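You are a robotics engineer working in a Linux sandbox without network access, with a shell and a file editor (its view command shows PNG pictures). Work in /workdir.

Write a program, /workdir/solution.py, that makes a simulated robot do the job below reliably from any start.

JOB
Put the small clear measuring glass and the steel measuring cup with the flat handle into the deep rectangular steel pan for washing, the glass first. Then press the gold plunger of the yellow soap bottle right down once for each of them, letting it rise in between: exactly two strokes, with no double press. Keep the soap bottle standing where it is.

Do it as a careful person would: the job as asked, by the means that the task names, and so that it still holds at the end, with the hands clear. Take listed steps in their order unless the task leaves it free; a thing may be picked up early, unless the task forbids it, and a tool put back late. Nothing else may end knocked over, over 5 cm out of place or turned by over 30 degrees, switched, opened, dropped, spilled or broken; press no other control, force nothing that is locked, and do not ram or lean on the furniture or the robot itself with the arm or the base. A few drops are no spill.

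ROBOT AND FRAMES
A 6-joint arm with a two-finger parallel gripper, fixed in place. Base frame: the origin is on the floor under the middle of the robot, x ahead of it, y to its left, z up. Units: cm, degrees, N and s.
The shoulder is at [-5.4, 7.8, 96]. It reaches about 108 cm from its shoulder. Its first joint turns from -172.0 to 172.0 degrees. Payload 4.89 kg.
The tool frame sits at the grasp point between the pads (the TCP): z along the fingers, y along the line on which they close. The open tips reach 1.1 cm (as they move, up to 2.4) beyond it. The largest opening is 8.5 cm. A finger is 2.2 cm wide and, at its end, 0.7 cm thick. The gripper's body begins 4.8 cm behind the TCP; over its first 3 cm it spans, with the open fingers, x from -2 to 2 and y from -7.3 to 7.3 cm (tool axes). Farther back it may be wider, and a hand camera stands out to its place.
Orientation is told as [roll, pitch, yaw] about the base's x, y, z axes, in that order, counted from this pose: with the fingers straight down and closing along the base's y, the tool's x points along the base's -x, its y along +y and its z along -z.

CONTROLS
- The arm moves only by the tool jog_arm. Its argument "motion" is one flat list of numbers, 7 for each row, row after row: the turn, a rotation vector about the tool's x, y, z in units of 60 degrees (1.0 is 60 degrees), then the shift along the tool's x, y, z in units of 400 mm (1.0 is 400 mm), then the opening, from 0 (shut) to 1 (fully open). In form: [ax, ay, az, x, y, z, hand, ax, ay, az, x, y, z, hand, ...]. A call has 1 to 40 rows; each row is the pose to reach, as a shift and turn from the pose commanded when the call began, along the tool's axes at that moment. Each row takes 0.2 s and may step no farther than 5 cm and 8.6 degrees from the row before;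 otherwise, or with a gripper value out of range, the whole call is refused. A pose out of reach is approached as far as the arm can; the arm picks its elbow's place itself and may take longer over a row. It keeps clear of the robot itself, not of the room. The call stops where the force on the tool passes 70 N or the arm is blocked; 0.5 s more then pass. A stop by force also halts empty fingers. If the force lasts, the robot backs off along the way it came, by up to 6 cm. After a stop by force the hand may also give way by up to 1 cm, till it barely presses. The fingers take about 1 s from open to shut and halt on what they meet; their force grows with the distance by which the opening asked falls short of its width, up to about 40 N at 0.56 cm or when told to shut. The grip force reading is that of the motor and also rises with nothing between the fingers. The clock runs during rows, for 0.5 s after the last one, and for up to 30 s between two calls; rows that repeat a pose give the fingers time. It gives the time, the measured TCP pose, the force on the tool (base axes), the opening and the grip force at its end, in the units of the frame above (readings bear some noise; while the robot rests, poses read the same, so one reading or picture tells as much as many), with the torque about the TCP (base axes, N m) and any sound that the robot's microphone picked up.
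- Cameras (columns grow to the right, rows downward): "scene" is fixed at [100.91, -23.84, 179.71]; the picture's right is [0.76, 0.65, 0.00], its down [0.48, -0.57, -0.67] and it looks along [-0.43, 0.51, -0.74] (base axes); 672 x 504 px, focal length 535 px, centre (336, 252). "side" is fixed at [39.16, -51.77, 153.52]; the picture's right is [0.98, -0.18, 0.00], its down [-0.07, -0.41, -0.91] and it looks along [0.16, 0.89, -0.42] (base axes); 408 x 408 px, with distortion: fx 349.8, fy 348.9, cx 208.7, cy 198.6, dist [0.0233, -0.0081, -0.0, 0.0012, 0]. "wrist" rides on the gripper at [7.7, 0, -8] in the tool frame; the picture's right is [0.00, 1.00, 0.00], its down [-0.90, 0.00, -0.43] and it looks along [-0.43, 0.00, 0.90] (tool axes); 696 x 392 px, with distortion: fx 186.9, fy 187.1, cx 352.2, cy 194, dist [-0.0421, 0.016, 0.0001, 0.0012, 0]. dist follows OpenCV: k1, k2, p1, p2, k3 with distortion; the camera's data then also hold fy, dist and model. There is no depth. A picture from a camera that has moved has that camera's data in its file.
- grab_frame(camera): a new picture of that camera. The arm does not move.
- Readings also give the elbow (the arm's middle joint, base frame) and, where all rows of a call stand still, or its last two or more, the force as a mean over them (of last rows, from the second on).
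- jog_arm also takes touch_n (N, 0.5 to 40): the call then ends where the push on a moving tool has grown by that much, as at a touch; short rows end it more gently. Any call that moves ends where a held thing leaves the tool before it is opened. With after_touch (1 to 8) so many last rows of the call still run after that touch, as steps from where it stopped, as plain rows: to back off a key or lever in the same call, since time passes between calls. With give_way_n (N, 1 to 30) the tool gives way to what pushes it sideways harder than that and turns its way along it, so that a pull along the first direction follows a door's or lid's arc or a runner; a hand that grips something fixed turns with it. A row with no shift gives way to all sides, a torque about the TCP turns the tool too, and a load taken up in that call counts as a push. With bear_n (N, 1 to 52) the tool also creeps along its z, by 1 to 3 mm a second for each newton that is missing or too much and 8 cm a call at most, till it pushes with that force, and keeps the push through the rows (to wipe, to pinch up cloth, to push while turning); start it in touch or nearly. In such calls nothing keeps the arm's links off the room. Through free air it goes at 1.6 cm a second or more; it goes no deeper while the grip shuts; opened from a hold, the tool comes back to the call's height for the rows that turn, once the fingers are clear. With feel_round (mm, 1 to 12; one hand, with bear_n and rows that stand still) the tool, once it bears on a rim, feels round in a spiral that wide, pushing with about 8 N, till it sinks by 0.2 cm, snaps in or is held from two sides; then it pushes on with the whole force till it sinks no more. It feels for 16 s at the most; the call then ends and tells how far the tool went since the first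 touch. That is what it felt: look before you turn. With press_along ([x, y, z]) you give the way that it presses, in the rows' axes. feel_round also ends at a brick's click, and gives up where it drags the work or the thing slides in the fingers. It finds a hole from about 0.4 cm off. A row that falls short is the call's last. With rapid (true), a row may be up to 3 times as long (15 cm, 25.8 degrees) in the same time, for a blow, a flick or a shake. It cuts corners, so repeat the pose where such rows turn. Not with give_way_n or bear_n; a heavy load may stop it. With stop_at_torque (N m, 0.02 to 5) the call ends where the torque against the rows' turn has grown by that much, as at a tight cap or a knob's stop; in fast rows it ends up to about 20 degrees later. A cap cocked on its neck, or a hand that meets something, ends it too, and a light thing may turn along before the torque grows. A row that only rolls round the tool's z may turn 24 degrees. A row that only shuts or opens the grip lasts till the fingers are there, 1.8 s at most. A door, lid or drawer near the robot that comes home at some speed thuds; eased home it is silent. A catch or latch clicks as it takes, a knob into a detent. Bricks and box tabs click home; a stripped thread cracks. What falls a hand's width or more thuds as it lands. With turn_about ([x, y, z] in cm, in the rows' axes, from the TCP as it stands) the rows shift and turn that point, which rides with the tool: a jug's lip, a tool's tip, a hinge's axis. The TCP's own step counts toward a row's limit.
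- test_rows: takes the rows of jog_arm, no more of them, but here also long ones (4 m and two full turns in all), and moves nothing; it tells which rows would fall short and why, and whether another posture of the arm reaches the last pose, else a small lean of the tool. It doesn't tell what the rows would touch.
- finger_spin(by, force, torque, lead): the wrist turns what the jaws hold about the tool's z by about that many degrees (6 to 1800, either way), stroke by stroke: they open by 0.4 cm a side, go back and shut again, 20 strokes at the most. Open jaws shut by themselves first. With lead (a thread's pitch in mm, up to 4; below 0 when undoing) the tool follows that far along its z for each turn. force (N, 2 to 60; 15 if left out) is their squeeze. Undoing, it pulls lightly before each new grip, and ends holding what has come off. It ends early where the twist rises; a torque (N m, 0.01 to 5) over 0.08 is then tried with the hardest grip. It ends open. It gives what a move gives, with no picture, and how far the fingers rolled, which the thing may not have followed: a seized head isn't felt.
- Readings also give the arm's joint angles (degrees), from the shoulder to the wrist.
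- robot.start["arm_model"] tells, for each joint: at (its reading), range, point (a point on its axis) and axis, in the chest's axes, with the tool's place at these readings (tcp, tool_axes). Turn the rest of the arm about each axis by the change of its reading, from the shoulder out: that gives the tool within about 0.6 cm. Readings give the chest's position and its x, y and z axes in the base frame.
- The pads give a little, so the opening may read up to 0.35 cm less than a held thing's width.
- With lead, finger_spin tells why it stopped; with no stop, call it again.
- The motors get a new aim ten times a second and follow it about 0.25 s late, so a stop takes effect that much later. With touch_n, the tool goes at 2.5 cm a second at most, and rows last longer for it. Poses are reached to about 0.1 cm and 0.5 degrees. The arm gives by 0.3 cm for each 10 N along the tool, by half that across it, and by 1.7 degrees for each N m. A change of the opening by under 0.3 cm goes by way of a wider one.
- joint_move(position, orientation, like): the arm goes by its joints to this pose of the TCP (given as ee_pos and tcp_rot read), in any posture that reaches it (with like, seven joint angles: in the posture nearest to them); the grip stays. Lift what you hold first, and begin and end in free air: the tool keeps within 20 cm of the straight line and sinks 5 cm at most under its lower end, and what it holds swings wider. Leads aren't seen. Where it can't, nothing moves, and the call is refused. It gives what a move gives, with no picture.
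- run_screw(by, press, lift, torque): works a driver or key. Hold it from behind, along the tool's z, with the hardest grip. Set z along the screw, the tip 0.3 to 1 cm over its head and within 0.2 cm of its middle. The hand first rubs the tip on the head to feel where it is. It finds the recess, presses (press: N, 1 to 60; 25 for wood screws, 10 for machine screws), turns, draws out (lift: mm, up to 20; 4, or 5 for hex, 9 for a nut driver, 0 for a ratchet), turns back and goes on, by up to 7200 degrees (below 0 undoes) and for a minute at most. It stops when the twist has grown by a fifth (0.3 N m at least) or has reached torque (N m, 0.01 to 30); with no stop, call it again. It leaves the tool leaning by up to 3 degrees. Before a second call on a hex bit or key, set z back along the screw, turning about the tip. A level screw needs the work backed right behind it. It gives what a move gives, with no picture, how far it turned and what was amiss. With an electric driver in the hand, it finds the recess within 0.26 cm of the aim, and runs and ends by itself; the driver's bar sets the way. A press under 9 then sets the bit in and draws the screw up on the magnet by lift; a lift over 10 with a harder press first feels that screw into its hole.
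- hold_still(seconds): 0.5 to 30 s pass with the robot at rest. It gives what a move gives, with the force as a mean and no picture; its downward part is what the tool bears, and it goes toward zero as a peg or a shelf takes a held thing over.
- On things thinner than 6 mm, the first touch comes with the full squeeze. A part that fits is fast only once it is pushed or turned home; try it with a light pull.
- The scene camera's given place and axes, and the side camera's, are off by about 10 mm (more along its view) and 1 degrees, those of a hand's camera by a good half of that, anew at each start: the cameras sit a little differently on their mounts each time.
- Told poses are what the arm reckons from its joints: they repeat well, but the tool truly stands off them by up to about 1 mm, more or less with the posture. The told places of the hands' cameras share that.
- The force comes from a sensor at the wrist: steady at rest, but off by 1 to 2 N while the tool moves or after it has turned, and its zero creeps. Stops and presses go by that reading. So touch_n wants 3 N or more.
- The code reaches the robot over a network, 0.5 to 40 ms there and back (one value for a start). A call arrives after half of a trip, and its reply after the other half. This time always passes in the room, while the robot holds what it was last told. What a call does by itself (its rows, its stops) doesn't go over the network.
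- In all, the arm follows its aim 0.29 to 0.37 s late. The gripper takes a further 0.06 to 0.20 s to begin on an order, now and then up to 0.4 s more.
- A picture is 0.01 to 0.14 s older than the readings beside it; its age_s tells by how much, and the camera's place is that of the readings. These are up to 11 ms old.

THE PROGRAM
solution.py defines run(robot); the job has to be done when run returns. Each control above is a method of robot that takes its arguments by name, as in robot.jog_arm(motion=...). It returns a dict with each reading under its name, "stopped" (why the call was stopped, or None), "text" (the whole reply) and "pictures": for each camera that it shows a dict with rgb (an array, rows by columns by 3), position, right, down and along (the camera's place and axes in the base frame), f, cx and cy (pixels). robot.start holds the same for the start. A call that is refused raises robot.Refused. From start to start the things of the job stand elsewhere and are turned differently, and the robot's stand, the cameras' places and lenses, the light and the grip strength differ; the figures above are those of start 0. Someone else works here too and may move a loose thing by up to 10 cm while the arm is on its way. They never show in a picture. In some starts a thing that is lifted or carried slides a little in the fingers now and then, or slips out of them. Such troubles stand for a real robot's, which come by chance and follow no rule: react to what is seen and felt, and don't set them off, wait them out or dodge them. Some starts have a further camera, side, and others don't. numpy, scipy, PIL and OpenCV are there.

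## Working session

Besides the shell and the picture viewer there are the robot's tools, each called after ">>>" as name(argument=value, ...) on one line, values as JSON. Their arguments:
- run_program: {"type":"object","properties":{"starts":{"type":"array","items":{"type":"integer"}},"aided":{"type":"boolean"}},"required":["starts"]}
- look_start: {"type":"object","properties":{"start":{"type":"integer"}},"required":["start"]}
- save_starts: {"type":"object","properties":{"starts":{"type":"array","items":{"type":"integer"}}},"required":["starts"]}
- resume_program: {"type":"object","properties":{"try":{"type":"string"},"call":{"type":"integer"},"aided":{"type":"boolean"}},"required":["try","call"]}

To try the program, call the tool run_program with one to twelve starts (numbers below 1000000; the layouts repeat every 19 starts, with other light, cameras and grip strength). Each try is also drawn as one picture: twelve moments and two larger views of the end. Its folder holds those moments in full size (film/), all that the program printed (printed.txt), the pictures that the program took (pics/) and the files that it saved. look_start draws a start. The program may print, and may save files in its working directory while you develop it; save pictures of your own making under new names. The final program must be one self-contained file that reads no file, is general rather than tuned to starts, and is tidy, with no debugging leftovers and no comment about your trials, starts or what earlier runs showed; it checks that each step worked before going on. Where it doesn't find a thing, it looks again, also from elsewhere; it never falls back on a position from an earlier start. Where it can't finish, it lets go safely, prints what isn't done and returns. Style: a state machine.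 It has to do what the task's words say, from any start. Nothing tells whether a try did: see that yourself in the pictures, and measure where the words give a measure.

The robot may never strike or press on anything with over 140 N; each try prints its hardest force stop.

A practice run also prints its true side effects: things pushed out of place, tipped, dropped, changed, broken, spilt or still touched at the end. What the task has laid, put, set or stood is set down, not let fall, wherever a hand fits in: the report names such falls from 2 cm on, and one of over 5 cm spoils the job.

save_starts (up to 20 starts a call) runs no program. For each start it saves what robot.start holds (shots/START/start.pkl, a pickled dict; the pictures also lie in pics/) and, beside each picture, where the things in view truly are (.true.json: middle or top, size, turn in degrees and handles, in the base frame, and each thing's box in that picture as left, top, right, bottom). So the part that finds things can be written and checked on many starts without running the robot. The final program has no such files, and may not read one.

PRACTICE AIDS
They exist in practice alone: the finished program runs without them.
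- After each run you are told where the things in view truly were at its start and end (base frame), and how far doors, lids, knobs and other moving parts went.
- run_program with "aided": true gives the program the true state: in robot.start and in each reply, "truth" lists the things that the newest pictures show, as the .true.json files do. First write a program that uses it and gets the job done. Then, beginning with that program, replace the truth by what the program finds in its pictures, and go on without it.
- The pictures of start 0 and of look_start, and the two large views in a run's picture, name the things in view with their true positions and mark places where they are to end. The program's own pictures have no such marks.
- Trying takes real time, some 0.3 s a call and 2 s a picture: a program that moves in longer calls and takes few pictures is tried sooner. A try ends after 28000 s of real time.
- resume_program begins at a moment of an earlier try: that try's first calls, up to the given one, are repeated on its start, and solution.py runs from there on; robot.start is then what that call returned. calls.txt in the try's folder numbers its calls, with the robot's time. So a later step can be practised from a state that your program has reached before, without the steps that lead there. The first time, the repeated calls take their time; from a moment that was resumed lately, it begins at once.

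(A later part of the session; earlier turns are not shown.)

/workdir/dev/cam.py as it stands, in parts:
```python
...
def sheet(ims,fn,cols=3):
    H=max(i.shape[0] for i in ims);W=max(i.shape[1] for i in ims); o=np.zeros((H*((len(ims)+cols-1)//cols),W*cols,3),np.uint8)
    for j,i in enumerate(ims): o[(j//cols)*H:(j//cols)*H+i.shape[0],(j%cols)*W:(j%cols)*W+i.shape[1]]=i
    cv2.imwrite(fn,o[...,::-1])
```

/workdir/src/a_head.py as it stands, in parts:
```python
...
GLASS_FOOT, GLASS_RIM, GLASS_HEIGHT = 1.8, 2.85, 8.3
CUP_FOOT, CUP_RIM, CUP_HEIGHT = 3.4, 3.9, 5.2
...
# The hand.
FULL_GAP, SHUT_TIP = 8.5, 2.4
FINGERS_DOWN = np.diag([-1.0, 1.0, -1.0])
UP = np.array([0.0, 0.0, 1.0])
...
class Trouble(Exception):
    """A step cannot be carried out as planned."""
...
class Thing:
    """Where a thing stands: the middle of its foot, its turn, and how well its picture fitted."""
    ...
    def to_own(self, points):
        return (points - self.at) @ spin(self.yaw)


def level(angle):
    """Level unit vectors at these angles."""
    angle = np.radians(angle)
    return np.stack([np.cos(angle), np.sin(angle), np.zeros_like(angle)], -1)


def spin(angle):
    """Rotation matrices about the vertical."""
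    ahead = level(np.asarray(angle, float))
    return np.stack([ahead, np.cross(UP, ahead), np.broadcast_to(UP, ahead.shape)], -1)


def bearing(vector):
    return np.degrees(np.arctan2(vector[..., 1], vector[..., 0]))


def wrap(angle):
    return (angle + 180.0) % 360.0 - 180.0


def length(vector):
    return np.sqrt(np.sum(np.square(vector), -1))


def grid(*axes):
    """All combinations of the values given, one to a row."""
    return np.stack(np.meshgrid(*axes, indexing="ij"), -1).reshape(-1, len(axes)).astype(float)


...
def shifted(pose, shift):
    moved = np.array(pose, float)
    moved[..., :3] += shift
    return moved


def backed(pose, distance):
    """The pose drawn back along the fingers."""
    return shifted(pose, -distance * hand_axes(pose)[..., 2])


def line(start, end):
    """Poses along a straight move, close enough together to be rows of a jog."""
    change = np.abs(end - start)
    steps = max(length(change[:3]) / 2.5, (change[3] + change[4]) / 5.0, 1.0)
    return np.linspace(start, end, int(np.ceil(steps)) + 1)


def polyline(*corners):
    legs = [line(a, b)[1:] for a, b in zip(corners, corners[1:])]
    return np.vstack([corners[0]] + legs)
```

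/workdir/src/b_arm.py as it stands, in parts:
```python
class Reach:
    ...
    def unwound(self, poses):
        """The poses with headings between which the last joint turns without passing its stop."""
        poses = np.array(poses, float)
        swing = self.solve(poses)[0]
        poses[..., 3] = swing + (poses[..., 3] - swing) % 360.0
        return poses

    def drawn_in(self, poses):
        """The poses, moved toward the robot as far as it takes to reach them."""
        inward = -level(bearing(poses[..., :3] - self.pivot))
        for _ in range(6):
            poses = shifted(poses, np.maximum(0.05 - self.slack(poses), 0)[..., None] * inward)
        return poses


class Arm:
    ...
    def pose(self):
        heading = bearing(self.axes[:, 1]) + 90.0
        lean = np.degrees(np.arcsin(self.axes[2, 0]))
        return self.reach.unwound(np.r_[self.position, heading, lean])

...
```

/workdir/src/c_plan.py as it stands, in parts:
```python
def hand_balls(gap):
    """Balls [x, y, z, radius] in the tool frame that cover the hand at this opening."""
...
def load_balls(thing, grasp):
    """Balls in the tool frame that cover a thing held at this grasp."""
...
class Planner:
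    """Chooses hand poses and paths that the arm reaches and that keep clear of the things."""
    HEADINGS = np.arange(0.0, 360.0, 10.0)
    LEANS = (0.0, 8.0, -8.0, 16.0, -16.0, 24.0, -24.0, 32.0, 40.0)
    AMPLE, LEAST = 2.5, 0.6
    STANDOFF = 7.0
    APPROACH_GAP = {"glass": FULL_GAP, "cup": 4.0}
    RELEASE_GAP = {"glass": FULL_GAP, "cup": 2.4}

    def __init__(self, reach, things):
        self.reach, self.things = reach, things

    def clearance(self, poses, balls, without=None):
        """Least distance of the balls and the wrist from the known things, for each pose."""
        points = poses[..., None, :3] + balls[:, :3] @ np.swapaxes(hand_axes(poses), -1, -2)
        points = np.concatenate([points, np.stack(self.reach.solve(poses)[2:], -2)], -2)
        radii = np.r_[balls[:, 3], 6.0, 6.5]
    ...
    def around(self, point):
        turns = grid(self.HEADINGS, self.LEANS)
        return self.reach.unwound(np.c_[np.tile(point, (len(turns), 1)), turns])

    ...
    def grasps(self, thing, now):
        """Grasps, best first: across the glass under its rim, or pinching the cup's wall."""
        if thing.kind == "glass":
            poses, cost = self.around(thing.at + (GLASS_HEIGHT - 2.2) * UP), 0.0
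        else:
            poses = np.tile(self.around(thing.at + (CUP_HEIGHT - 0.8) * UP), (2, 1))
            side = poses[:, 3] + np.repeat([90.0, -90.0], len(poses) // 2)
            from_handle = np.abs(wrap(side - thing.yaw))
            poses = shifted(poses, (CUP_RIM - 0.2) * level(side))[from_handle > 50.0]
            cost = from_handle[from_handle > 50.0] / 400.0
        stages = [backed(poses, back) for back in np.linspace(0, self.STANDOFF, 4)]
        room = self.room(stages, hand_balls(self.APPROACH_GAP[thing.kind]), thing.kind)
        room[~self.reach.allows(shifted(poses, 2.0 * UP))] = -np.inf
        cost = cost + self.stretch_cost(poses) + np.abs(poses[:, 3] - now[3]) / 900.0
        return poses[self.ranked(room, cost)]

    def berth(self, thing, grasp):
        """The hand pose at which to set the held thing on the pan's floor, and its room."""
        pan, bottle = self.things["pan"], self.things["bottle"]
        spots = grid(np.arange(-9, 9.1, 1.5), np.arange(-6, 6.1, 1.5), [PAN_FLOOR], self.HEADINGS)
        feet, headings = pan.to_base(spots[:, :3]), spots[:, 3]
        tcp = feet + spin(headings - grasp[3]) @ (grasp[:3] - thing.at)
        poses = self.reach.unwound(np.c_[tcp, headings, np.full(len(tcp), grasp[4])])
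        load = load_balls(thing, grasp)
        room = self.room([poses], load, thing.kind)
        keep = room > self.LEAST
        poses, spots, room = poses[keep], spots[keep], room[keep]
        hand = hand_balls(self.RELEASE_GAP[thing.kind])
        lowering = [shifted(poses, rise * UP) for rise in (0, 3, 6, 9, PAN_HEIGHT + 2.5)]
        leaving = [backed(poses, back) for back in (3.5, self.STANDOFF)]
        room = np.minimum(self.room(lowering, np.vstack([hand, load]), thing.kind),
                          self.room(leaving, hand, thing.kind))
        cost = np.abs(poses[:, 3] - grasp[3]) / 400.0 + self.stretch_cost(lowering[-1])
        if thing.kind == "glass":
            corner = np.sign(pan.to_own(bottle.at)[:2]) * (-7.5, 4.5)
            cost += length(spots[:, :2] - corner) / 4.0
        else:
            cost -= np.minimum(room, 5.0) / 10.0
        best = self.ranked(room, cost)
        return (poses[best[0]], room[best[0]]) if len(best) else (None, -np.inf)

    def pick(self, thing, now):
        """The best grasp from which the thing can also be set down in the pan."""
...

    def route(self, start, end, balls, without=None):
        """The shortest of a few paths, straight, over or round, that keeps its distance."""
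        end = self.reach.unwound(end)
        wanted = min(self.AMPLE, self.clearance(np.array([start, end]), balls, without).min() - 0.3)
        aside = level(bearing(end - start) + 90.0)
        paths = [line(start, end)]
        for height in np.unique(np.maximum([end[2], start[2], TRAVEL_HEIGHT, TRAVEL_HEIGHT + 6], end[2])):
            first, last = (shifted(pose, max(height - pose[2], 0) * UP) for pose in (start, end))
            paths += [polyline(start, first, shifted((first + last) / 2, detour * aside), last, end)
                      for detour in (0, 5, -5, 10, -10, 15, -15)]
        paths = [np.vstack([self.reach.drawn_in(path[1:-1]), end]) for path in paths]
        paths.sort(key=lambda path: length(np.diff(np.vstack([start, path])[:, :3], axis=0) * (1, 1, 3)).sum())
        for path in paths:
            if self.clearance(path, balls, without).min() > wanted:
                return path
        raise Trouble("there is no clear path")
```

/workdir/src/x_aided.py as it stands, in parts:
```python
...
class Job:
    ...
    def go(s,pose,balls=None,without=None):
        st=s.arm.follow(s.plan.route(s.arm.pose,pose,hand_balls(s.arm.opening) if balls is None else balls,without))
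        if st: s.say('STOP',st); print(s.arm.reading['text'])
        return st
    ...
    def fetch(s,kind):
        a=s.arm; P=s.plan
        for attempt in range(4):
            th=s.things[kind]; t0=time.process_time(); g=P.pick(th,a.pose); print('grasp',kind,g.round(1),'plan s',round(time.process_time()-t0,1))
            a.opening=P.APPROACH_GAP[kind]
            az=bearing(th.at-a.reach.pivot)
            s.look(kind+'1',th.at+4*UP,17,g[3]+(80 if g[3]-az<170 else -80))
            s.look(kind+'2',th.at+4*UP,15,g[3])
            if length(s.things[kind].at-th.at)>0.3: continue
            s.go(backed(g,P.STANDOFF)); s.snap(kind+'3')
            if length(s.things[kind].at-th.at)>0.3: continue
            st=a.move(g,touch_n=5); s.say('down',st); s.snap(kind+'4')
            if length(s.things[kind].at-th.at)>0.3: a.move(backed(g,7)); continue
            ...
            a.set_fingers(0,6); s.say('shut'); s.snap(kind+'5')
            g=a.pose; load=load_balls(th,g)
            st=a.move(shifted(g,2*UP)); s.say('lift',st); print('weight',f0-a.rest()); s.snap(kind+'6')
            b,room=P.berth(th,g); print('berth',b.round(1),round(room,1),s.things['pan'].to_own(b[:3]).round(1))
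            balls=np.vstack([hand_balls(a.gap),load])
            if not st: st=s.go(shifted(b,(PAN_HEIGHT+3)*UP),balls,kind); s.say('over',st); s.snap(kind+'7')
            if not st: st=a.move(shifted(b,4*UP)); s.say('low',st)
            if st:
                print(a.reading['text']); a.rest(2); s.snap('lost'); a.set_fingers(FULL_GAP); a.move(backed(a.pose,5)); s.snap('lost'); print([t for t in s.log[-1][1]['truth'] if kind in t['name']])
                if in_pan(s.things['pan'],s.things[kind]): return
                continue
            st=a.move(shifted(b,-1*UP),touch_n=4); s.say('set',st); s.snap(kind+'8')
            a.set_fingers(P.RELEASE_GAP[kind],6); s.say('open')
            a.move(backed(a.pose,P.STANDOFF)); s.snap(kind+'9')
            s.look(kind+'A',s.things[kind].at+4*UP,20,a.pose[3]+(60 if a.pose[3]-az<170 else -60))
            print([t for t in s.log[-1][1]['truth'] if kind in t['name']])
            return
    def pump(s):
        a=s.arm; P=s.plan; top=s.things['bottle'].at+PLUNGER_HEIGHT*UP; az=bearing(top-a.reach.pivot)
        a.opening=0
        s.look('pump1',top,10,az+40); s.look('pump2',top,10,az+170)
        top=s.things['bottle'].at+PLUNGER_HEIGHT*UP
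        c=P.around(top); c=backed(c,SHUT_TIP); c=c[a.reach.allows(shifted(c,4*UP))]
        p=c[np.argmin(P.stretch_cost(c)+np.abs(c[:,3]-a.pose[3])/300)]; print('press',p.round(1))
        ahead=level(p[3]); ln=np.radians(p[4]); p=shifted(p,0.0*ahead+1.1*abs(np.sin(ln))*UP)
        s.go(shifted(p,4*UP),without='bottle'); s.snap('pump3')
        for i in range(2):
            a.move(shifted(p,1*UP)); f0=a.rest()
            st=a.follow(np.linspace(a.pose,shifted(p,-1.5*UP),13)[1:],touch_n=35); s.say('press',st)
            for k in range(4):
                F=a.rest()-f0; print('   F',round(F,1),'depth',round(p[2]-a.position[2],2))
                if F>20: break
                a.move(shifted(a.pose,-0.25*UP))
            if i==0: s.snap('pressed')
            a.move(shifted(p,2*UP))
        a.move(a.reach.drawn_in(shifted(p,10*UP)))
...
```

```bash
cd /workdir; for s in 20 21 25; do echo "== $s"; sed -n '/grasp cup/,/^press/p' runs/005_start$s/out.txt | grep -v -E '^(chest|elbow|joint|tcp_rot|torque|time_s|ee_pos|ft_force)' | cut -c1-210; done; echo; grep -A9 '^press \[' runs/005_start26/out.txt; for s in 20 21 22 23 24 25 26 27 28 29; do echo "== $s"; grep -E '^(set|STOP|shut)' runs/005_start$s/out.txt | cut -c1-90| awk '{printf "%s | ", $0} END {print ""}' | sed -E 's/F \[[^]]*\]//g; s/stopped[^|]*//g; s/ +/ /g'; done
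```

```text
== 20
grasp cup [ 68.8  27.3  98.4 170.    0. ] plan s 0.1
   truth cup [69.4 31.  94. ] -> [64.1 31.8 94. ] -49.0 tilt 0
grasp cup [ 63.5  28.1  98.4 170.    0. ] plan s 0.1
   truth cup [64.1 31.8 94. ] -> [61.  32.4 94. ] -53.0 tilt 0
grasp cup [ 59.7  28.9  98.4 160.    8. ] plan s 0.1
down 104.0 [ 59.7  28.9  98.4 160.    7.9] F [-0.3, -0.1, 0.0] gap 4.0 0.0  
shut 108.5 [ 59.8  28.9  98.6 160.1   7.9] F [-0.1, 1.0, 4.0] gap 0.56 27.7  
   truth cup [61.  32.4 94. ] -> [60.6 32.4 93.9] -48.0 tilt 2
lift 109.3 [ 59.8  28.9 100.3 160.1   8. ] F [-0.4, -0.1, -1.3] gap 0.52 28.0  
weight 1.1
   truth cup [60.6 32.4 93.9] -> [60.6 32.3 95.3] -49.0 tilt 4
berth [ 53.1  52.2  99.  230.    7.9] 2.0 [ 0.6 -4.2  5. ]
== 21
grasp cup [ 68.7  27.5  98.4 140.    0. ] plan s 0.1
down 86.2 [ 68.7  27.5  98.4 139.8   0.3] F [0.5, 0.3, -0.3] gap 3.99 0.1  
shut 89.9 [ 68.7  27.5  98.7 139.9   0.2] F [-0.2, 1.4, 5.3] gap 0.56 29.0  
lift 90.7 [ 68.7  27.5 100.3 139.9   0.1] F [-0.4, 0.0, -0.7] gap 0.53 29.4  
weight 1.1
   truth cup [71.  30.3 93.9] -> [70.9 30.2 95.2] -76.0 tilt 5
berth [ 47.1  49.6  99.1 140.    0.2] 1.9 [ 1.9 -3.6  5.1]
STOP 93.9 [ 68.6  27.5 115.  139.9  -0.1] F [-0.2, -0.5, -0.2] gap 0.0 21.6 stopped in row 8: the held thing left the tool; the commanded pose is now the measured one 
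finger_gap: 0.0
grasp_force: 21.6
stopped in row 8: the held thing left the tool; the commanded pose is now the measured one
over 93.9 [ 68.6  27.5 115.  139.9  -0.1] F [-0.2, -0.5, -0.2] gap 0.0 21.6 stopped in row 8: the held thing left the tool; the commanded pose is now the measured one 
   truth cup [70.9 30.2 95.2] -> [61.5 25.4 90.6] -66.0 tilt 85
finger_gap: 0.0
grasp_force: 21.6
stopped in row 8: the held thing left the tool; the commanded pose is now the measured one
[{'name': 'measuring cup', 'centre': [63.3, 21.4, 96.7], 'size': [16.5, 7.8, 5.2], 'yaw': -66.0, 'tilt': 85, 'foot_top_z': [90.6, 102.8], 'handles': [[63.1, 16.1, 95.6]]}]
grasp cup [ 59.7  22.2  95.  150.    0. ] plan s 0.1
down 111.3 [ 60.   22.5 103.8 150.3  -0.5] F [0.6, -1.3, 4.0] gap 3.99 0.5 stopped in row 1: the force on the tool changed by as much as was asked; the commanded pose now lies on the row's line, as far along as
grasp cup [ 59.6  21.8  95.  150.    0. ] plan s 0.1
   truth cup [61.4 25.  90.6] -> [60.4 23.9 90.6] -56.0 tilt 85
grasp cup [ 59.1  20.4  95.  160.    0. ] plan s 0.1
down 132.8 [ 59.4  20.7 103.8 160.5  -0.7] F [-0.3, -0.2, 4.4] gap 4.03 0.4 stopped in row 1: the force on the tool changed by as much as was asked; the commanded pose now lies on the row's line, as far along a
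   truth cup [60.3 23.7 90.6] -> [60.4 23.4 90.6] -56.0 tilt 85
STOP 135.1 [ 59.2  25.3 104.7 146.8   1. ] F [-0.6, 1.4, -0.3] gap 0.0 22.3 stopped in row 5: the held thing left the tool; the commanded pose is now the measured one 
finger_gap: 0.0
grasp_force: 22.3
stopped in row 5: the held thing left the tool; the commanded pose is now the measured one
   truth cup [60.4 23.4 90.6] -> [60.8 24.3 90.6] -59.0 tilt 85
press [ 59.9  50.4 113.9 210.    0. ]
== 25
grasp cup [ 63.5  29.9  98.4 240.    0. ] plan s 0.1
down 90.4 [ 63.5  29.9  98.4 240.4   0.1] F [0.2, -0.5, 0.1] gap 4.05 0.1  
shut 94.8 [ 63.4  29.9  98.7 240.3   0. ] F [-0.6, 0.5, 4.8] gap 0.53 24.4  
lift 95.6 [ 63.5  29.8 100.4 240.3   0. ] F [0.1, -0.5, -1.8] gap 0.47 24.4  
weight 1.9
   truth cup [60.3 31.6 93.9] -> [60.4 31.5 95.2] 32.0 tilt 5
berth [ 41.8  48.2  99.1 240.    0. ] 1.8 [ 0.5 -3.6  5.1]
STOP 98.6 [ 63.6  29.9 113.4 240.3  -0.1] F [0.7, -0.4, -1.3] gap 0.0 21.7 stopped in row 7: the held thing left the tool; the commanded pose is now the measured one 
finger_gap: 0.0
grasp_force: 21.7
stopped in row 7: the held thing left the tool; the commanded pose is now the measured one
over 98.6 [ 63.6  29.9 113.4 240.3  -0.1] F [0.7, -0.4, -1.3] gap 0.0 21.7 stopped in row 7: the held thing left the tool; the commanded pose is now the measured one 
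   truth cup [60.4 31.5 95.2] -> [61.8 28.3 94. ] 47.0 tilt 0
finger_gap: 0.0
grasp_force: 21.7
stopped in row 7: the held thing left the tool; the commanded pose is now the measured one
[{'name': 'measuring cup', 'centre': [64.8, 31.5, 96.6], 'size': [16.5, 7.8, 5.2], 'yaw': 47.0, 'tilt': 0, 'foot_top_z': [94.0, 99.2], 'handles': [[68.1, 35.1, 99.0]]}]
grasp cup [ 65.5  27.7  98.4 260.    0. ] plan s 0.1
down 117.9 [ 65.5  27.7  98.4 260.    0.1] F [0.2, 0.5, -1.0] gap 3.95 0.1  
shut 121.5 [ 65.4  27.7  98.7 260.    0. ] F [-1.5, 0.5, 6.2] gap 0.55 24.5  
lift 122.3 [ 65.5  27.6 100.4 260.    0.1] F [0.2, -0.2, -1.6] gap 0.53 24.8  
weight 0.6000000000000001
   truth cup [61.8 28.3 93.9] -> [62.  28.3 95.3] 47.0 tilt 5
berth [ 42.9  47.2  99.1 240.    0. ] 1.8 [ 2.  -3.5  5.1]
STOP 125.5 [ 65.6  27.7 116.3 260.   -0.1] F [0.2, 0.8, -1.7] gap 0.0 21.4 stopped in row 9: the held thing left the tool; the commanded pose is now the measured one 
finger_gap: 0.0
grasp_force: 21.4
stopped in row 9: the held thing left the tool; the commanded pose is now the measured one
over 125.5 [ 65.6  27.7 116.3 260.   -0.1] F [0.2, 0.8, -1.7] gap 0.0 21.4 stopped in row 9: the held thing left the tool; the commanded pose is now the measured one 
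   truth cup [62.  28.3 95.3] -> [72.7 25.  90.6] 92.0 tilt 85
finger_gap: 0.0
grasp_force: 21.4
stopped in row 9: the held thing left the tool; the commanded pose is now the measured one
[{'name': 'measuring cup', 'centre': [72.5, 29.3, 96.7], 'size': [16.5, 7.8, 5.2], 'yaw': 92.0, 'tilt': 85, 'foot_top_z': [90.6, 102.8], 'handles': [[74.8, 34.1, 95.6]]}]
grasp cup [ 69.4  26.8  95.  240.    0. ] plan s 0.1
   truth cup [72.7 25.  90.6] -> [71.7 25.4 89.7] 88.0 tilt 73
grasp cup [ 68.9  27.7  94.1 230.    0. ] plan s 0.1
   truth cup [71.7 25.4 89.7] -> [73.2 25.3 90.6] 92.0 tilt 85
press [ 55.6  47.9 113.9 210.    0. ]

press [ 79.4  44.2 113.8 200.  -16. ]
press 138.2 [ 79.3  44.2 113.1 200.  -16.4] F [0.7, -0.1, 7.5] gap 0.0 15.5  
   F 7.4 depth 0.99
   F 8.4 depth 1.16
   F 9.2 depth 1.29
   F 13.2 depth 1.34
press 152.0 [ 79.3  44.1 113.2 200.  -16.5] F [0.9, 0.8, 7.5] gap 0.0 15.2  
   F 7.7 depth 0.96
   F 9.2 depth 1.18
   F 11.3 depth 1.32
== 20
shut 51.4 [ 59. 21.9 100.1 110.1 -0.1] gap 5.64 27.1 | set 63.5 [ 52.5 63. 100.5 100.2 -0.2] gap 5.64 26.5 | shut 108.5 [ 59.8 28.9 98.6 160.1 7.9] gap 0.56 27.7 | 
== 21
shut 49.8 [ 89.5 4.1 100.1 110.2 0. ] gap 5.68 27.6 | set 65.0 [ 45.2 61. 100.1 100.2 -0.2] gap 5.48 23.1 | shut 89.9 [ 68.7 27.5 98.7 139.9 0.2] gap 0.56 29.0 | STOP 93.9 [ 68.6 27.5 115. 139.9 -0.1] gap 0.0 21.6 | STOP 135.1 [ 59.2 25.3 104.7 146.8 1. ] gap 0.0 22.3 | 
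== 22
shut 53.7 [ 99.2 8.1 100.1 149.9 -23.8] gap 5.65 20.2 | set 70.4 [ 51.9 55.3 100.4 270.3 -24.1] gap 5.65 19.7 | shut 96.6 [ 76.4 24.3 98.7 209.9 0.1] gap 0.55 21.4 | set 109.3 [ 52. 44.6 99.5 249.9 0.1] gap 0.53 21.0 | 
== 23
shut 51.7 [ 94.5 9.9 100.1 140.1 -15.8] gap 5.73 34.0 | set 66.6 [ 57.1 51.1 100.5 270.3 -15.7] gap 5.73 33.7 | shut 93.5 [ 76.9 24.9 98.7 190.2 -0.3] gap 0.51 34.3 | set 105.5 [ 57.3 42.7 99.3 110. -0.4] gap 0.51 35.0 | 
== 24
shut 72.9 [ 90.3 26.5 100.1 139.8 -15.8] gap 5.72 30.5 | set 87.4 [ 62.9 59.6 100.4 270.3 -15.6] gap 5.72 30.6 | shut 112.7 [ 82.6 33.3 98.8 189.9 -0.2] gap 0.56 32.0 | set 124.6 [ 62.9 51.3 100.2 110.1 0. ] gap 0.48 31.9 | 
== 25
shut 53.9 [ 88.2 2.3 100.2 110.1 0.2] gap 5.72 23.6 | set 70.6 [40.9 58.5 99.9 99.9 0.2] gap 5.55 23.7 | shut 94.8 [ 63.4 29.9 98.7 240.3 0. ] gap 0.53 24.4 | STOP 98.6 [ 63.6 29.9 113.4 240.3 -0.1] gap 0.0 21.7 | shut 121.5 [ 65.4 27.7 98.7 260. 0. ] gap 0.55 24.5 | STOP 125.5 [ 65.6 27.7 116.3 260. -0.1] gap 0.0 21.4 | 
== 26
shut 54.1 [ 78.8 12.2 100. 90. 0.1] gap 5.63 21.7 | set 66.6 [ 64.2 53.9 100.4 100. -0. ] gap 5.63 22.3 | shut 97.6 [ 87.3 22.7 98.5 190.3 0. ] gap 0.73 3.3 | set 111.5 [62.6 46.1 99.6 80.1 0.1] gap 0.56 23.4 | 
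== 27
shut 54.2 [ 96.4 11.9 100.1 160.2 -16.1] gap 5.72 29.3 | set 70.9 [ 46.4 57. 100.4 269.8 -16.1] gap 5.72 30.2 | shut 96.9 [ 69. 20.3 98.7 219.7 -0.2] gap 0.56 31.1 | set 108.8 [ 45.8 48.5 99.2 269.8 0.2] gap 0.56 31.0 | 
== 28
shut 69.0 [ 87.6 7.5 100.1 59.9 0. ] gap 5.67 18.5 | set 83.0 [ 56.1 62.1 100.5 99.9 0. ] gap 5.67 18.2 | shut 110.4 [ 79.3 36.3 98.6 260.4 0. ] gap 0.56 19.2 | set 124.2 [ 59.1 51.9 99.3 139.9 -0.1] gap 0.53 18.5 | 
== 29
shut 53.8 [ 87.2 -2.7 100.1 90.1 -0.1] gap 5.72 28.2 | set 67.3 [ 65.4 47.7 100.4 100.4 0. ] gap 5.72 27.7 | shut 91.9 [ 86.3 22.5 98.7 189.8 -0.3] gap 0.56 28.9 | set 103.8 [ 66.7 40.4 99.3 109.7 -0.5] gap 0.52 28.8 | 
```

```bash
cd /workdir; python3 - <<'EOF'
s=open('src/c_plan.py').read()
a=s.index('        """Grasps, best first'); b=s.index('        stages = [backed(poses, back)')
s=s[:a]+'''        """Grasps across the thing's taper, with the pads under its rim; the best first."""
        poses = self.around(thing.at + self.GRIP_HEIGHT[thing.kind] * UP)
        cost = 0.0
        if thing.kind == "cup":
            from_handle = np.abs(wrap(2 * (poses[:, 3] - thing.yaw))) / 2
            poses, cost = poses[from_handle < 46.0], from_handle[from_handle < 46.0] / 150.0
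'''+s[b:]
s=s.replace('''    APPROACH_GAP = {"glass": FULL_GAP, "cup": 4.0}
    RELEASE_GAP = {"glass": FULL_GAP, "cup": 2.4}
''','''    GRIP_HEIGHT = {"glass": GLASS_HEIGHT - 2.5, "cup": CUP_HEIGHT - 2.9}
''').replace("self.APPROACH_GAP[thing.kind]","FULL_GAP").replace("self.RELEASE_GAP[thing.kind]","FULL_GAP")
a=s.index('    def route(')
s=s[:a]+'''    def route(self, start, end, balls, without=None):
        """The lowest and shortest of some paths, straight, over or round, that keeps its distance."""
        end = self.reach.unwound(end)
        ends = self.clearance(np.array([start, end]), balls, without)
        aside = level(bearing(end - start) + 90.0)
        paths = [line(start, end)]
        for height in max(start[2], end[2]) + np.array([0.0, 4.0, 9.0, 15.0, 22.0]):
            first, last = (shifted(pose, (height - pose[2]) * UP) for pose in (start, end))
            for turned, detour in grid([0.5, 0.0, 1.0], [0, 6, -6, 12, -12]):
                middle = shifted((first + last) / 2, detour * aside)
                middle[3:] = first[3:] + turned * (last[3:] - first[3:])
                paths.append(polyline(start, first, middle, last, end))
        paths.sort(key=lambda path: length(np.diff(path, axis=0) * (1, 1, 3, 0.1, 0.1)).sum())
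        fallback = (min(self.LEAST, ends.min() - 0.3), None)
        for path in paths:
            path = np.vstack([self.reach.drawn_in(path[1:-1]), end])
            room = self.clearance(path, balls, without)
            away = length(path[:, None, :2] - [start[:2], end[:2]])
            if np.all(room > np.minimum(ends - 0.4 + away / 4.0, self.AMPLE).min(1)):
                return path
            if room.min() > fallback[0] + 0.1:
                fallback = (room.min(), path)
        if fallback[1] is None:
            raise Trouble("there is no clear path")
        return fallback[1]
'''
open('src/c_plan.py','w').write(s)
s=open('src/x_aided.py').read()
s=s.replace("P.APPROACH_GAP[kind]","FULL_GAP").replace("P.RELEASE_GAP[kind]","FULL_GAP").replace("shifted(p,-1.5*UP),13)","shifted(p,-1.9*UP),16)")
s=s.replace("print(a.reading['text']); ","").replace("; print(s.arm.reading['text'])","")
open('src/x_aided.py','w').write(s)
EOF
cat src/a_head.py src/b_arm.py src/c_plan.py src/x_aided.py > solution.py
cat > dev/plan_all.py <<'EOF'
import pickle,json,glob,time,builtins
from solution import *
print=builtins.print
for s in range(19):
    d=pickle.load(open(f'shots/{s}/start.pkl','rb')); T=[]
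    for f in glob.glob(f'shots/{s}/pics/*.true.json'): T+=json.load(open(f))['things']
    d['truth']=T
    class R: start=d
    j=Job(R); P=j.plan; t0=time.time(); out=[]
    for kind in ('glass','cup'):
      try:
        th=j.things[kind]; g=P.pick(th,j.arm.pose); b,room=P.berth(th,g)
        gr=P.room([backed(g[None],k) for k in (0,3,7)],hand_balls(8.5),kind)[0]
        path=P.route(shifted(g,2*UP),shifted(b,13*UP),np.vstack([hand_balls(7),load_balls(th,g)]),kind)
        j.things[kind]=Thing(kind,b[:3]+spin(b[3]-g[3])@(th.at-g[:3]),th.yaw+b[3]-g[3])
        out+=[kind,g[3:].round(),round(gr,1),'->',b[3].round(),j.things['pan'].to_own(j.things[kind].at)[:2].round(1),round(room,1),len(path),path[:,2].max().round()]
      except Trouble as e: out+=[e]
    print(s,*out,round(time.time()-t0,1))
EOF
python3 dev/plan_all.py
```

```text
0 glass [180.   0.] 10.8 -> 170.0 [-7.5  3. ] 2.6 32 113.0 cup [320. -24.] 3.7 -> 150.0 [ 3.  -1.5] 1.7 40 110.0 1.5
1 glass [180.   0.] 6.3 -> 170.0 [-7.5  3. ] 2.6 24 113.0 cup [310.  -8.] 5.3 -> 290.0 [-1.5 -3. ] 1.6 20 110.0 1.4
2 glass [180.   0.] 15.9 -> 190.0 [-6.   4.5] 2.6 43 122.0 cup [120.   0.] 5.6 -> 130.0 [-0.  -1.5] 1.8 27 114.0 1.0
3 glass [180. -24.] 15.1 -> 270.0 [-7.5  4.5] 2.5 41 122.0 cup [190.   0.] 4.8 -> 140.0 [-0.  -1.5] 1.8 22 110.0 0.8
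4 glass [180. -16.] 9.0 -> 270.0 [-7.5  4.5] 2.6 37 122.0 cup [210.   0.] 4.6 -> 290.0 [-0. -3.] 1.9 25 114.0 0.8
5 glass [180. -24.] 3.6 -> 270.0 [-7.5  4.5] 2.5 33 117.0 cup [210.   0.] 4.7 -> 290.0 [-0. -3.] 1.9 25 114.0 0.7
6 glass [180.   0.] 30.3 -> 190.0 [-6.   4.5] 2.6 43 122.0 cup [200.   8.] 2.6 -> 100.0 [-1.5 -3. ] 1.9 26 110.0 0.7
7 glass [180.   0.] 7.3 -> 170.0 [-7.5  1.5] 2.6 24 113.0 cup [50.  0.] 4.4 -> 60.0 [-0. -3.] 1.8 23 114.0 0.7
8 glass [180. -16.] 16.9 -> 270.0 [-7.5  4.5] 2.6 41 122.0 cup [260.   0.] 8.2 -> 290.0 [-0. -3.] 1.9 22 110.0 0.7
9 glass [180.  -8.] 9.2 -> 280.0 [-7.5  3. ] 3.0 32 113.0 cup [300.  -8.] 2.5 -> 50.0 [-0.  -4.5] 2.0 56 110.0 0.7
10 glass [180.   0.] 11.5 -> 190.0 [-6.   4.5] 2.6 30 113.0 cup [240.   0.] 4.6 -> 130.0 [ 0.  -1.5] 1.8 28 110.0 0.8
11 glass [180.  -8.] 27.6 -> 190.0 [-6.   4.5] 2.4 41 117.0 cup [240.   0.] 4.5 -> 130.0 [-0.  -1.5] 1.8 28 110.0 0.8
12 glass [180. -16.] 6.0 -> 270.0 [-7.5  4.5] 2.6 35 122.0 cup [160.   0.] 4.8 -> 140.0 [-0.  -1.5] 1.8 22 110.0 0.6
13 glass [210.   0.] 2.8 -> 190.0 [-6.   4.5] 2.6 24 113.0 cup [240.   0.] 4.6 -> 130.0 [-0.  -1.5] 1.8 28 110.0 0.7
14 glass [180.   0.] 7.3 -> 190.0 [-6.   4.5] 2.6 28 113.0 cup [240.   0.] 4.6 -> 130.0 [ 0.  -1.5] 1.8 28 110.0 0.8
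15 glass [180.   0.] 6.8 -> 170.0 [-7.5  3. ] 2.6 28 113.0 cup [150. -16.] 4.7 -> 150.0 [ 3.  -1.5] 1.6 27 119.0 1.4
16 glass [180.   0.] 5.6 -> 170.0 [-7.5  3. ] 2.6 26 113.0 cup [50.  0.] 4.4 -> 50.0 [-0. -3.] 1.8 23 114.0 0.9
17 glass [180.   0.] 25.6 -> 170.0 [-7.5  3. ] 2.6 38 113.0 cup [170.   0.] 6.3 -> 50.0 [-0. -3.] 1.9 33 114.0 0.7
18 glass [180.   0.] 14.6 -> 190.0 [-6.   4.5] 2.6 32 113.0 cup [190.   8.] 2.6 -> 130.0 [-0.  -1.5] 1.6 24 110.0 1.3
```

>>> run_program(starts=[21,25,0], aided=true)

```text
start 21: the program ran to its end; ended at 164 s after 104 calls; force stops 0; side effects: none; picture: runs/006_start21/film.png
truly, at the start (base frame, cm): measuring glass middle [89.5, 4.1, 98.2], turned -65.0 degrees; steel pan middle [48.3, 53.5, 99.0], turned -45.0 degrees; measuring cup middle [72.1, 26.1, 96.6], turned -76.0 degrees; soap pump middle [59.2, 50.1, 110.8], slid to -0.0 (shut 0.0, open 1.2)
truly, at the end (base frame, cm): measuring glass middle [45.9, 61.0, 98.6], turned -80.0 degrees; steel pan middle [48.3, 53.5, 99.0], turned -45.0 degrees; measuring cup middle [48.9, 48.0, 97.0], turned -52.0 degrees; soap pump middle [59.2, 50.1, 110.8], slid to -0.0 (shut 0.0, open 1.2); soap bottle middle [59.9, 50.4, 101.3], turned -45.0 degrees; pinch bowl middle [70.5, 82.5, 96.8], turned -45.0 degrees
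truly, parts that move: soap pump slides from 0 (shut) to 12 (open) mm: -0 at the start, -0 to 12 on the way, -0 at the end; front right hob knob turns from 0 (shut) to 240 (open) degrees: 0 at the start, 0 to 0 on the way, 0 at the end; front left hob knob turns from 0 (shut) to 240 (open) degrees: 0 at the start, 0 to 0 on the way, 0 at the end; rear left hob knob turns from 0 (shut) to 240 (open) degrees: 0 at the start, 0 to 0 on the way, 0 at the end

start 25: the program ran to its end; ended at 158 s after 103 calls; force stops 0; side effects: none; picture: runs/006_start25/film.png
truly, at the start (base frame, cm): measuring glass middle [88.2, 2.3, 98.2], turned 20.0 degrees; steel pan middle [44.0, 51.1, 99.0], turned -45.0 degrees; measuring cup middle [64.1, 33.9, 96.6], turned 30.0 degrees; soap pump middle [54.9, 47.6, 110.8], slid to -0.0 (shut 0.0, open 1.2)
truly, at the end (base frame, cm): measuring glass middle [40.8, 58.5, 98.6], turned 10.0 degrees; steel pan middle [44.0, 51.1, 99.0], turned -45.0 degrees; measuring cup middle [42.0, 45.9, 97.0], turned -73.0 degrees; soap pump middle [54.9, 47.6, 110.8], slid to -0.0 (shut 0.0, open 1.2); soap bottle middle [55.6, 47.9, 101.3], turned -45.0 degrees
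truly, parts that move: soap pump slides from 0 (shut) to 12 (open) mm: -0 at the start, -0 to 12 on the way, -0 at the end; front right hob knob turns from 0 (shut) to 240 (open) degrees: 0 at the start, 0 to 0 on the way, 0 at the end; front left hob knob turns from 0 (shut) to 240 (open) degrees: 0 at the start, 0 to 0 on the way, 0 at the end; utensil drawer slides from 0 (shut) to 340 (open) mm: 0 at the start, 0 to 0 on the way, 0 at the end

start 0: the program ran to its end; ended at 164 s after 104 calls; force stops 0; side effects: none; picture: runs/006_start0/film.png
truly, at the start (base frame, cm): measuring glass middle [81.5, 3.9, 98.2], turned -167.0 degrees; steel pan middle [58.2, 50.7, 99.0], turned -45.0 degrees; measuring cup middle [71.5, 25.7, 96.6], turned -38.0 degrees; soap pump middle [69.1, 47.2, 110.8], slid to -0.0 (shut 0.0, open 1.2)
truly, at the end (base frame, cm): measuring glass middle [54.5, 58.0, 98.6], turned -160.0 degrees; steel pan middle [58.2, 50.7, 99.0], turned -45.0 degrees; measuring cup middle [55.5, 49.6, 97.0], turned 151.0 degrees; soap pump middle [69.1, 47.2, 110.8], slid to -0.0 (shut 0.0, open 1.2); soap bottle middle [69.9, 47.5, 101.3], turned -45.0 degrees; front right hob knob middle [99.5, 38.5, 95.6], turned to 0.0 degrees (shut 0.0, open 240.0); butter dish middle [98.7, 59.2, 96.8], turned -45.0 degrees
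truly, parts that move: soap pump slides from 0 (shut) to 12 (open) mm: -0 at the start, -0 to 12 on the way, -0 at the end; front right hob knob turns from 0 (shut) to 240 (open) degrees: 0 at the start, 0 to 0 on the way, 0 at the end; utensil drawer slides from 0 (shut) to 340 (open) mm: 0 at the start, 0 to 0 on the way, 0 at the end; front left hob knob turns from 0 (shut) to 240 (open) degrees: 0 at the start, 0 to 0 on the way, 0 at the end
```

```bash
cd /workdir; cat > dev/brief.sh <<'EOF'
for f in "$@"; do echo "== $f"; grep -E '^(set|STOP|shut|down|over|   truth cup|   F)' $f/out.txt | sed -E 's/F \[[^]]*\]//g; s/stopped in row [0-9]+: the (force|held).*/\1/g; s/ +/ /g' | awk '{printf "%s | ", $0} END {print ""}'; done
EOF
bash dev/brief.sh runs/006_*
```

```text
== runs/006_start0
down 58.5 [85.8 1.5 99.7 99.6 0. ] gap 8.51 0.1  | shut 62.5 [85.8 1.5 99.7 99.7 0.3] gap 5.59 36.5  | over 72.6 [ 55.1 58.2 113.1 99.6 0.2] gap 5.62 39.5  | set 75.8 [ 54.9 58.2 102. 100.1 0.4] gap 5.62 39.4 force | down 96.2 [ 68.1 28.4 96.3 319.7 -24. ] gap 8.51 0.1  | shut 100.0 [ 68.1 28.4 96.3 319.6 -23.9] gap 7.73 38.3  |  truth cup [68.1 28.4 94. ] -> [68.1 28.4 96. ] -38.0 tilt 0 | over 111.1 [ 59.3 47.5 109.7 150.3 -23.7] gap 7.73 38.1  |  truth cup [68.1 28.4 96. ] -> [ 59.1 47.6 107.4] 152.0 tilt 0 | set 115.1 [ 59.3 47.5 96.7 149.7 -23.9] gap 7.7 37.3 force |  truth cup [ 59.1 47.6 107.4] -> [59.3 47.6 94.1] 151.0 tilt 2 |  truth cup [59.3 47.6 94.1] -> [59.3 47.5 94.4] 151.0 tilt 0 |  F 11.6 depth 1.27 |  F 15.3 depth 1.27 |  F 19.9 depth 1.28 |  F 24.2 depth 1.29 |  F 13.3 depth 1.26 |  F 16.6 depth 1.27 |  F 21.4 depth 1.25 | 
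== runs/006_start21
down 47.3 [ 89.5 4.1 99.7 110.2 -0.1] gap 8.51 0.1  | shut 51.2 [ 89.5 4.1 99.7 110.2 -0.1] gap 5.54 27.0  | over 64.1 [ 45.1 60.9 113.1 100.2 0.2] gap 5.61 30.6  | set 67.5 [ 45.2 61. 101.5 100.1 -0.5] gap 5.54 29.3 force |  truth cup [71. 30.3 94. ] -> [69.1 35. 94. ] -78.0 tilt 0 | down 98.0 [ 69.1 34.9 96.3 270.2 0. ] gap 8.51 0.1  | shut 101.8 [ 69.1 34.9 96.4 270.2 0.4] gap 7.89 30.0  |  truth cup [69.1 35. 94. ] -> [69.1 35. 96. ] -78.0 tilt 0 | over 110.0 [ 46.2 51.4 109.8 299.9 0.4] gap 7.85 27.8  |  truth cup [69.1 35. 96. ] -> [ 46.2 51.4 107.1] -52.0 tilt 2 | set 114.2 [ 46.2 51.5 96.5 299.9 0.4] gap 7.85 28.5 force |  truth cup [ 46.2 51.4 107.1] -> [46.2 51.5 94.4] -52.0 tilt 0 |  F 13.7 depth 1.23 |  F 17.0 depth 1.24 |  F 22.1 depth 1.25 |  F 11.6 depth 1.24 |  F 17.5 depth 1.25 |  F 21.1 depth 1.26 | 
== runs/006_start25
down 57.2 [ 83.8 -0.3 99.8 110.2 0.1] gap 8.53 0.1  | shut 61.1 [ 83.8 -0.3 99.7 109.7 0.1] gap 5.65 24.3  | over 73.1 [ 40.9 58.5 113.2 99.8 0.1] gap 5.55 22.8  | set 77.2 [40.8 58.5 99.9 99.8 0.1] gap 5.55 22.8 force | down 99.8 [ 60.3 31.6 96.3 200. 8. ] gap 8.53 0.1  | shut 103.4 [ 60.3 31.6 96.3 200. 8. ] gap 7.88 26.0  |  truth cup [60.4 31.6 94. ] -> [60.3 31.6 96. ] 30.0 tilt 0 | over 112.1 [ 40.8 50.1 109.7 100.1 7.9] gap 7.8 24.5  |  truth cup [60.3 31.6 96. ] -> [ 40.8 50. 107.1] -73.0 tilt 2 | set 116.1 [ 40.8 50.1 96.6 100.2 7.9] gap 7.8 24.2 force |  truth cup [ 40.8 50. 107.1] -> [40.7 50.1 94.4] -73.0 tilt 0 |  F 12.6 depth 1.25 |  F 16.4 depth 1.26 |  F 22.3 depth 1.26 |  F 14.0 depth 1.23 |  F 19.4 depth 1.24 |  F 23.2 depth 1.25 | 
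```

```bash
cd /workdir; cat > dev/hold.py <<'EOF'
import sys,pickle,numpy as np
for d in sys.argv[1:]:
    L=pickle.load(open(d+'/log.pkl','rb')); o=[]
    for tag,r,rd in L:
        if tag[-1] in '5678' or tag=='lost':
            for t in r['truth']:
                if tag[:-1] in t['name'] or (tag=='lost' and 'measuring' in t['name']): o.append(f"{tag}: dz {t['foot_top_z'][0]-rd['ee_pos'][2]:.1f} tilt {t['tilt']} gap {rd['finger_gap']}")
    print(d[5:],' | '.join(o))
EOF
python3 dev/hold.py runs/006_*; cat > dev/show.py <<'EOF'
import sys,pickle
from cam import *
L=pickle.load(open(sys.argv[1]+'/log.pkl','rb')); tags=sys.argv[2:]
sheet([(255*(r['pictures']['wrist']['rgb'][:,100:600]/255.)**.7).astype(np.uint8) for t,r,_ in L if t in tags],'pics/a.png',4)
EOF
python3 dev/show.py runs/006_start0 glass3 glass5 glass7 glass8 glass9 glassA cup3 cup4 cup7 cup9 cupA
```

```text
006_start0 glass5: dz -5.7 tilt 0 gap 5.59 | glass6: dz -7.7 tilt 3 gap 5.7 | glass7: dz -7.6 tilt 3 gap 5.62 | glass8: dz -7.7 tilt 4 gap 5.62 | cup5: dz -2.3 tilt 0 gap 7.73 | cup6: dz -2.3 tilt 0 gap 7.73 | cup7: dz -2.3 tilt 0 gap 7.73 | cup8: dz -2.6 tilt 2 gap 7.7
006_start21 glass5: dz -5.7 tilt 0 gap 5.54 | glass6: dz -7.9 tilt 3 gap 5.61 | glass7: dz -7.8 tilt 3 gap 5.61 | glass8: dz -7.2 tilt 5 gap 5.54 | cup5: dz -2.3 tilt 0 gap 7.89 | cup6: dz -2.3 tilt 0 gap 7.89 | cup7: dz -2.7 tilt 2 gap 7.85 | cup8: dz -2.1 tilt 0 gap 7.85
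006_start25 glass5: dz -5.7 tilt 0 gap 5.65 | glass6: dz -5.8 tilt 0 gap 5.65 | glass7: dz -5.5 tilt 0 gap 5.55 | glass8: dz -5.5 tilt 0 gap 5.55 | cup5: dz -2.3 tilt 0 gap 7.88 | cup6: dz -2.4 tilt 0 gap 7.88 | cup7: dz -2.6 tilt 2 gap 7.8 | cup8: dz -2.2 tilt 0 gap 7.8
```

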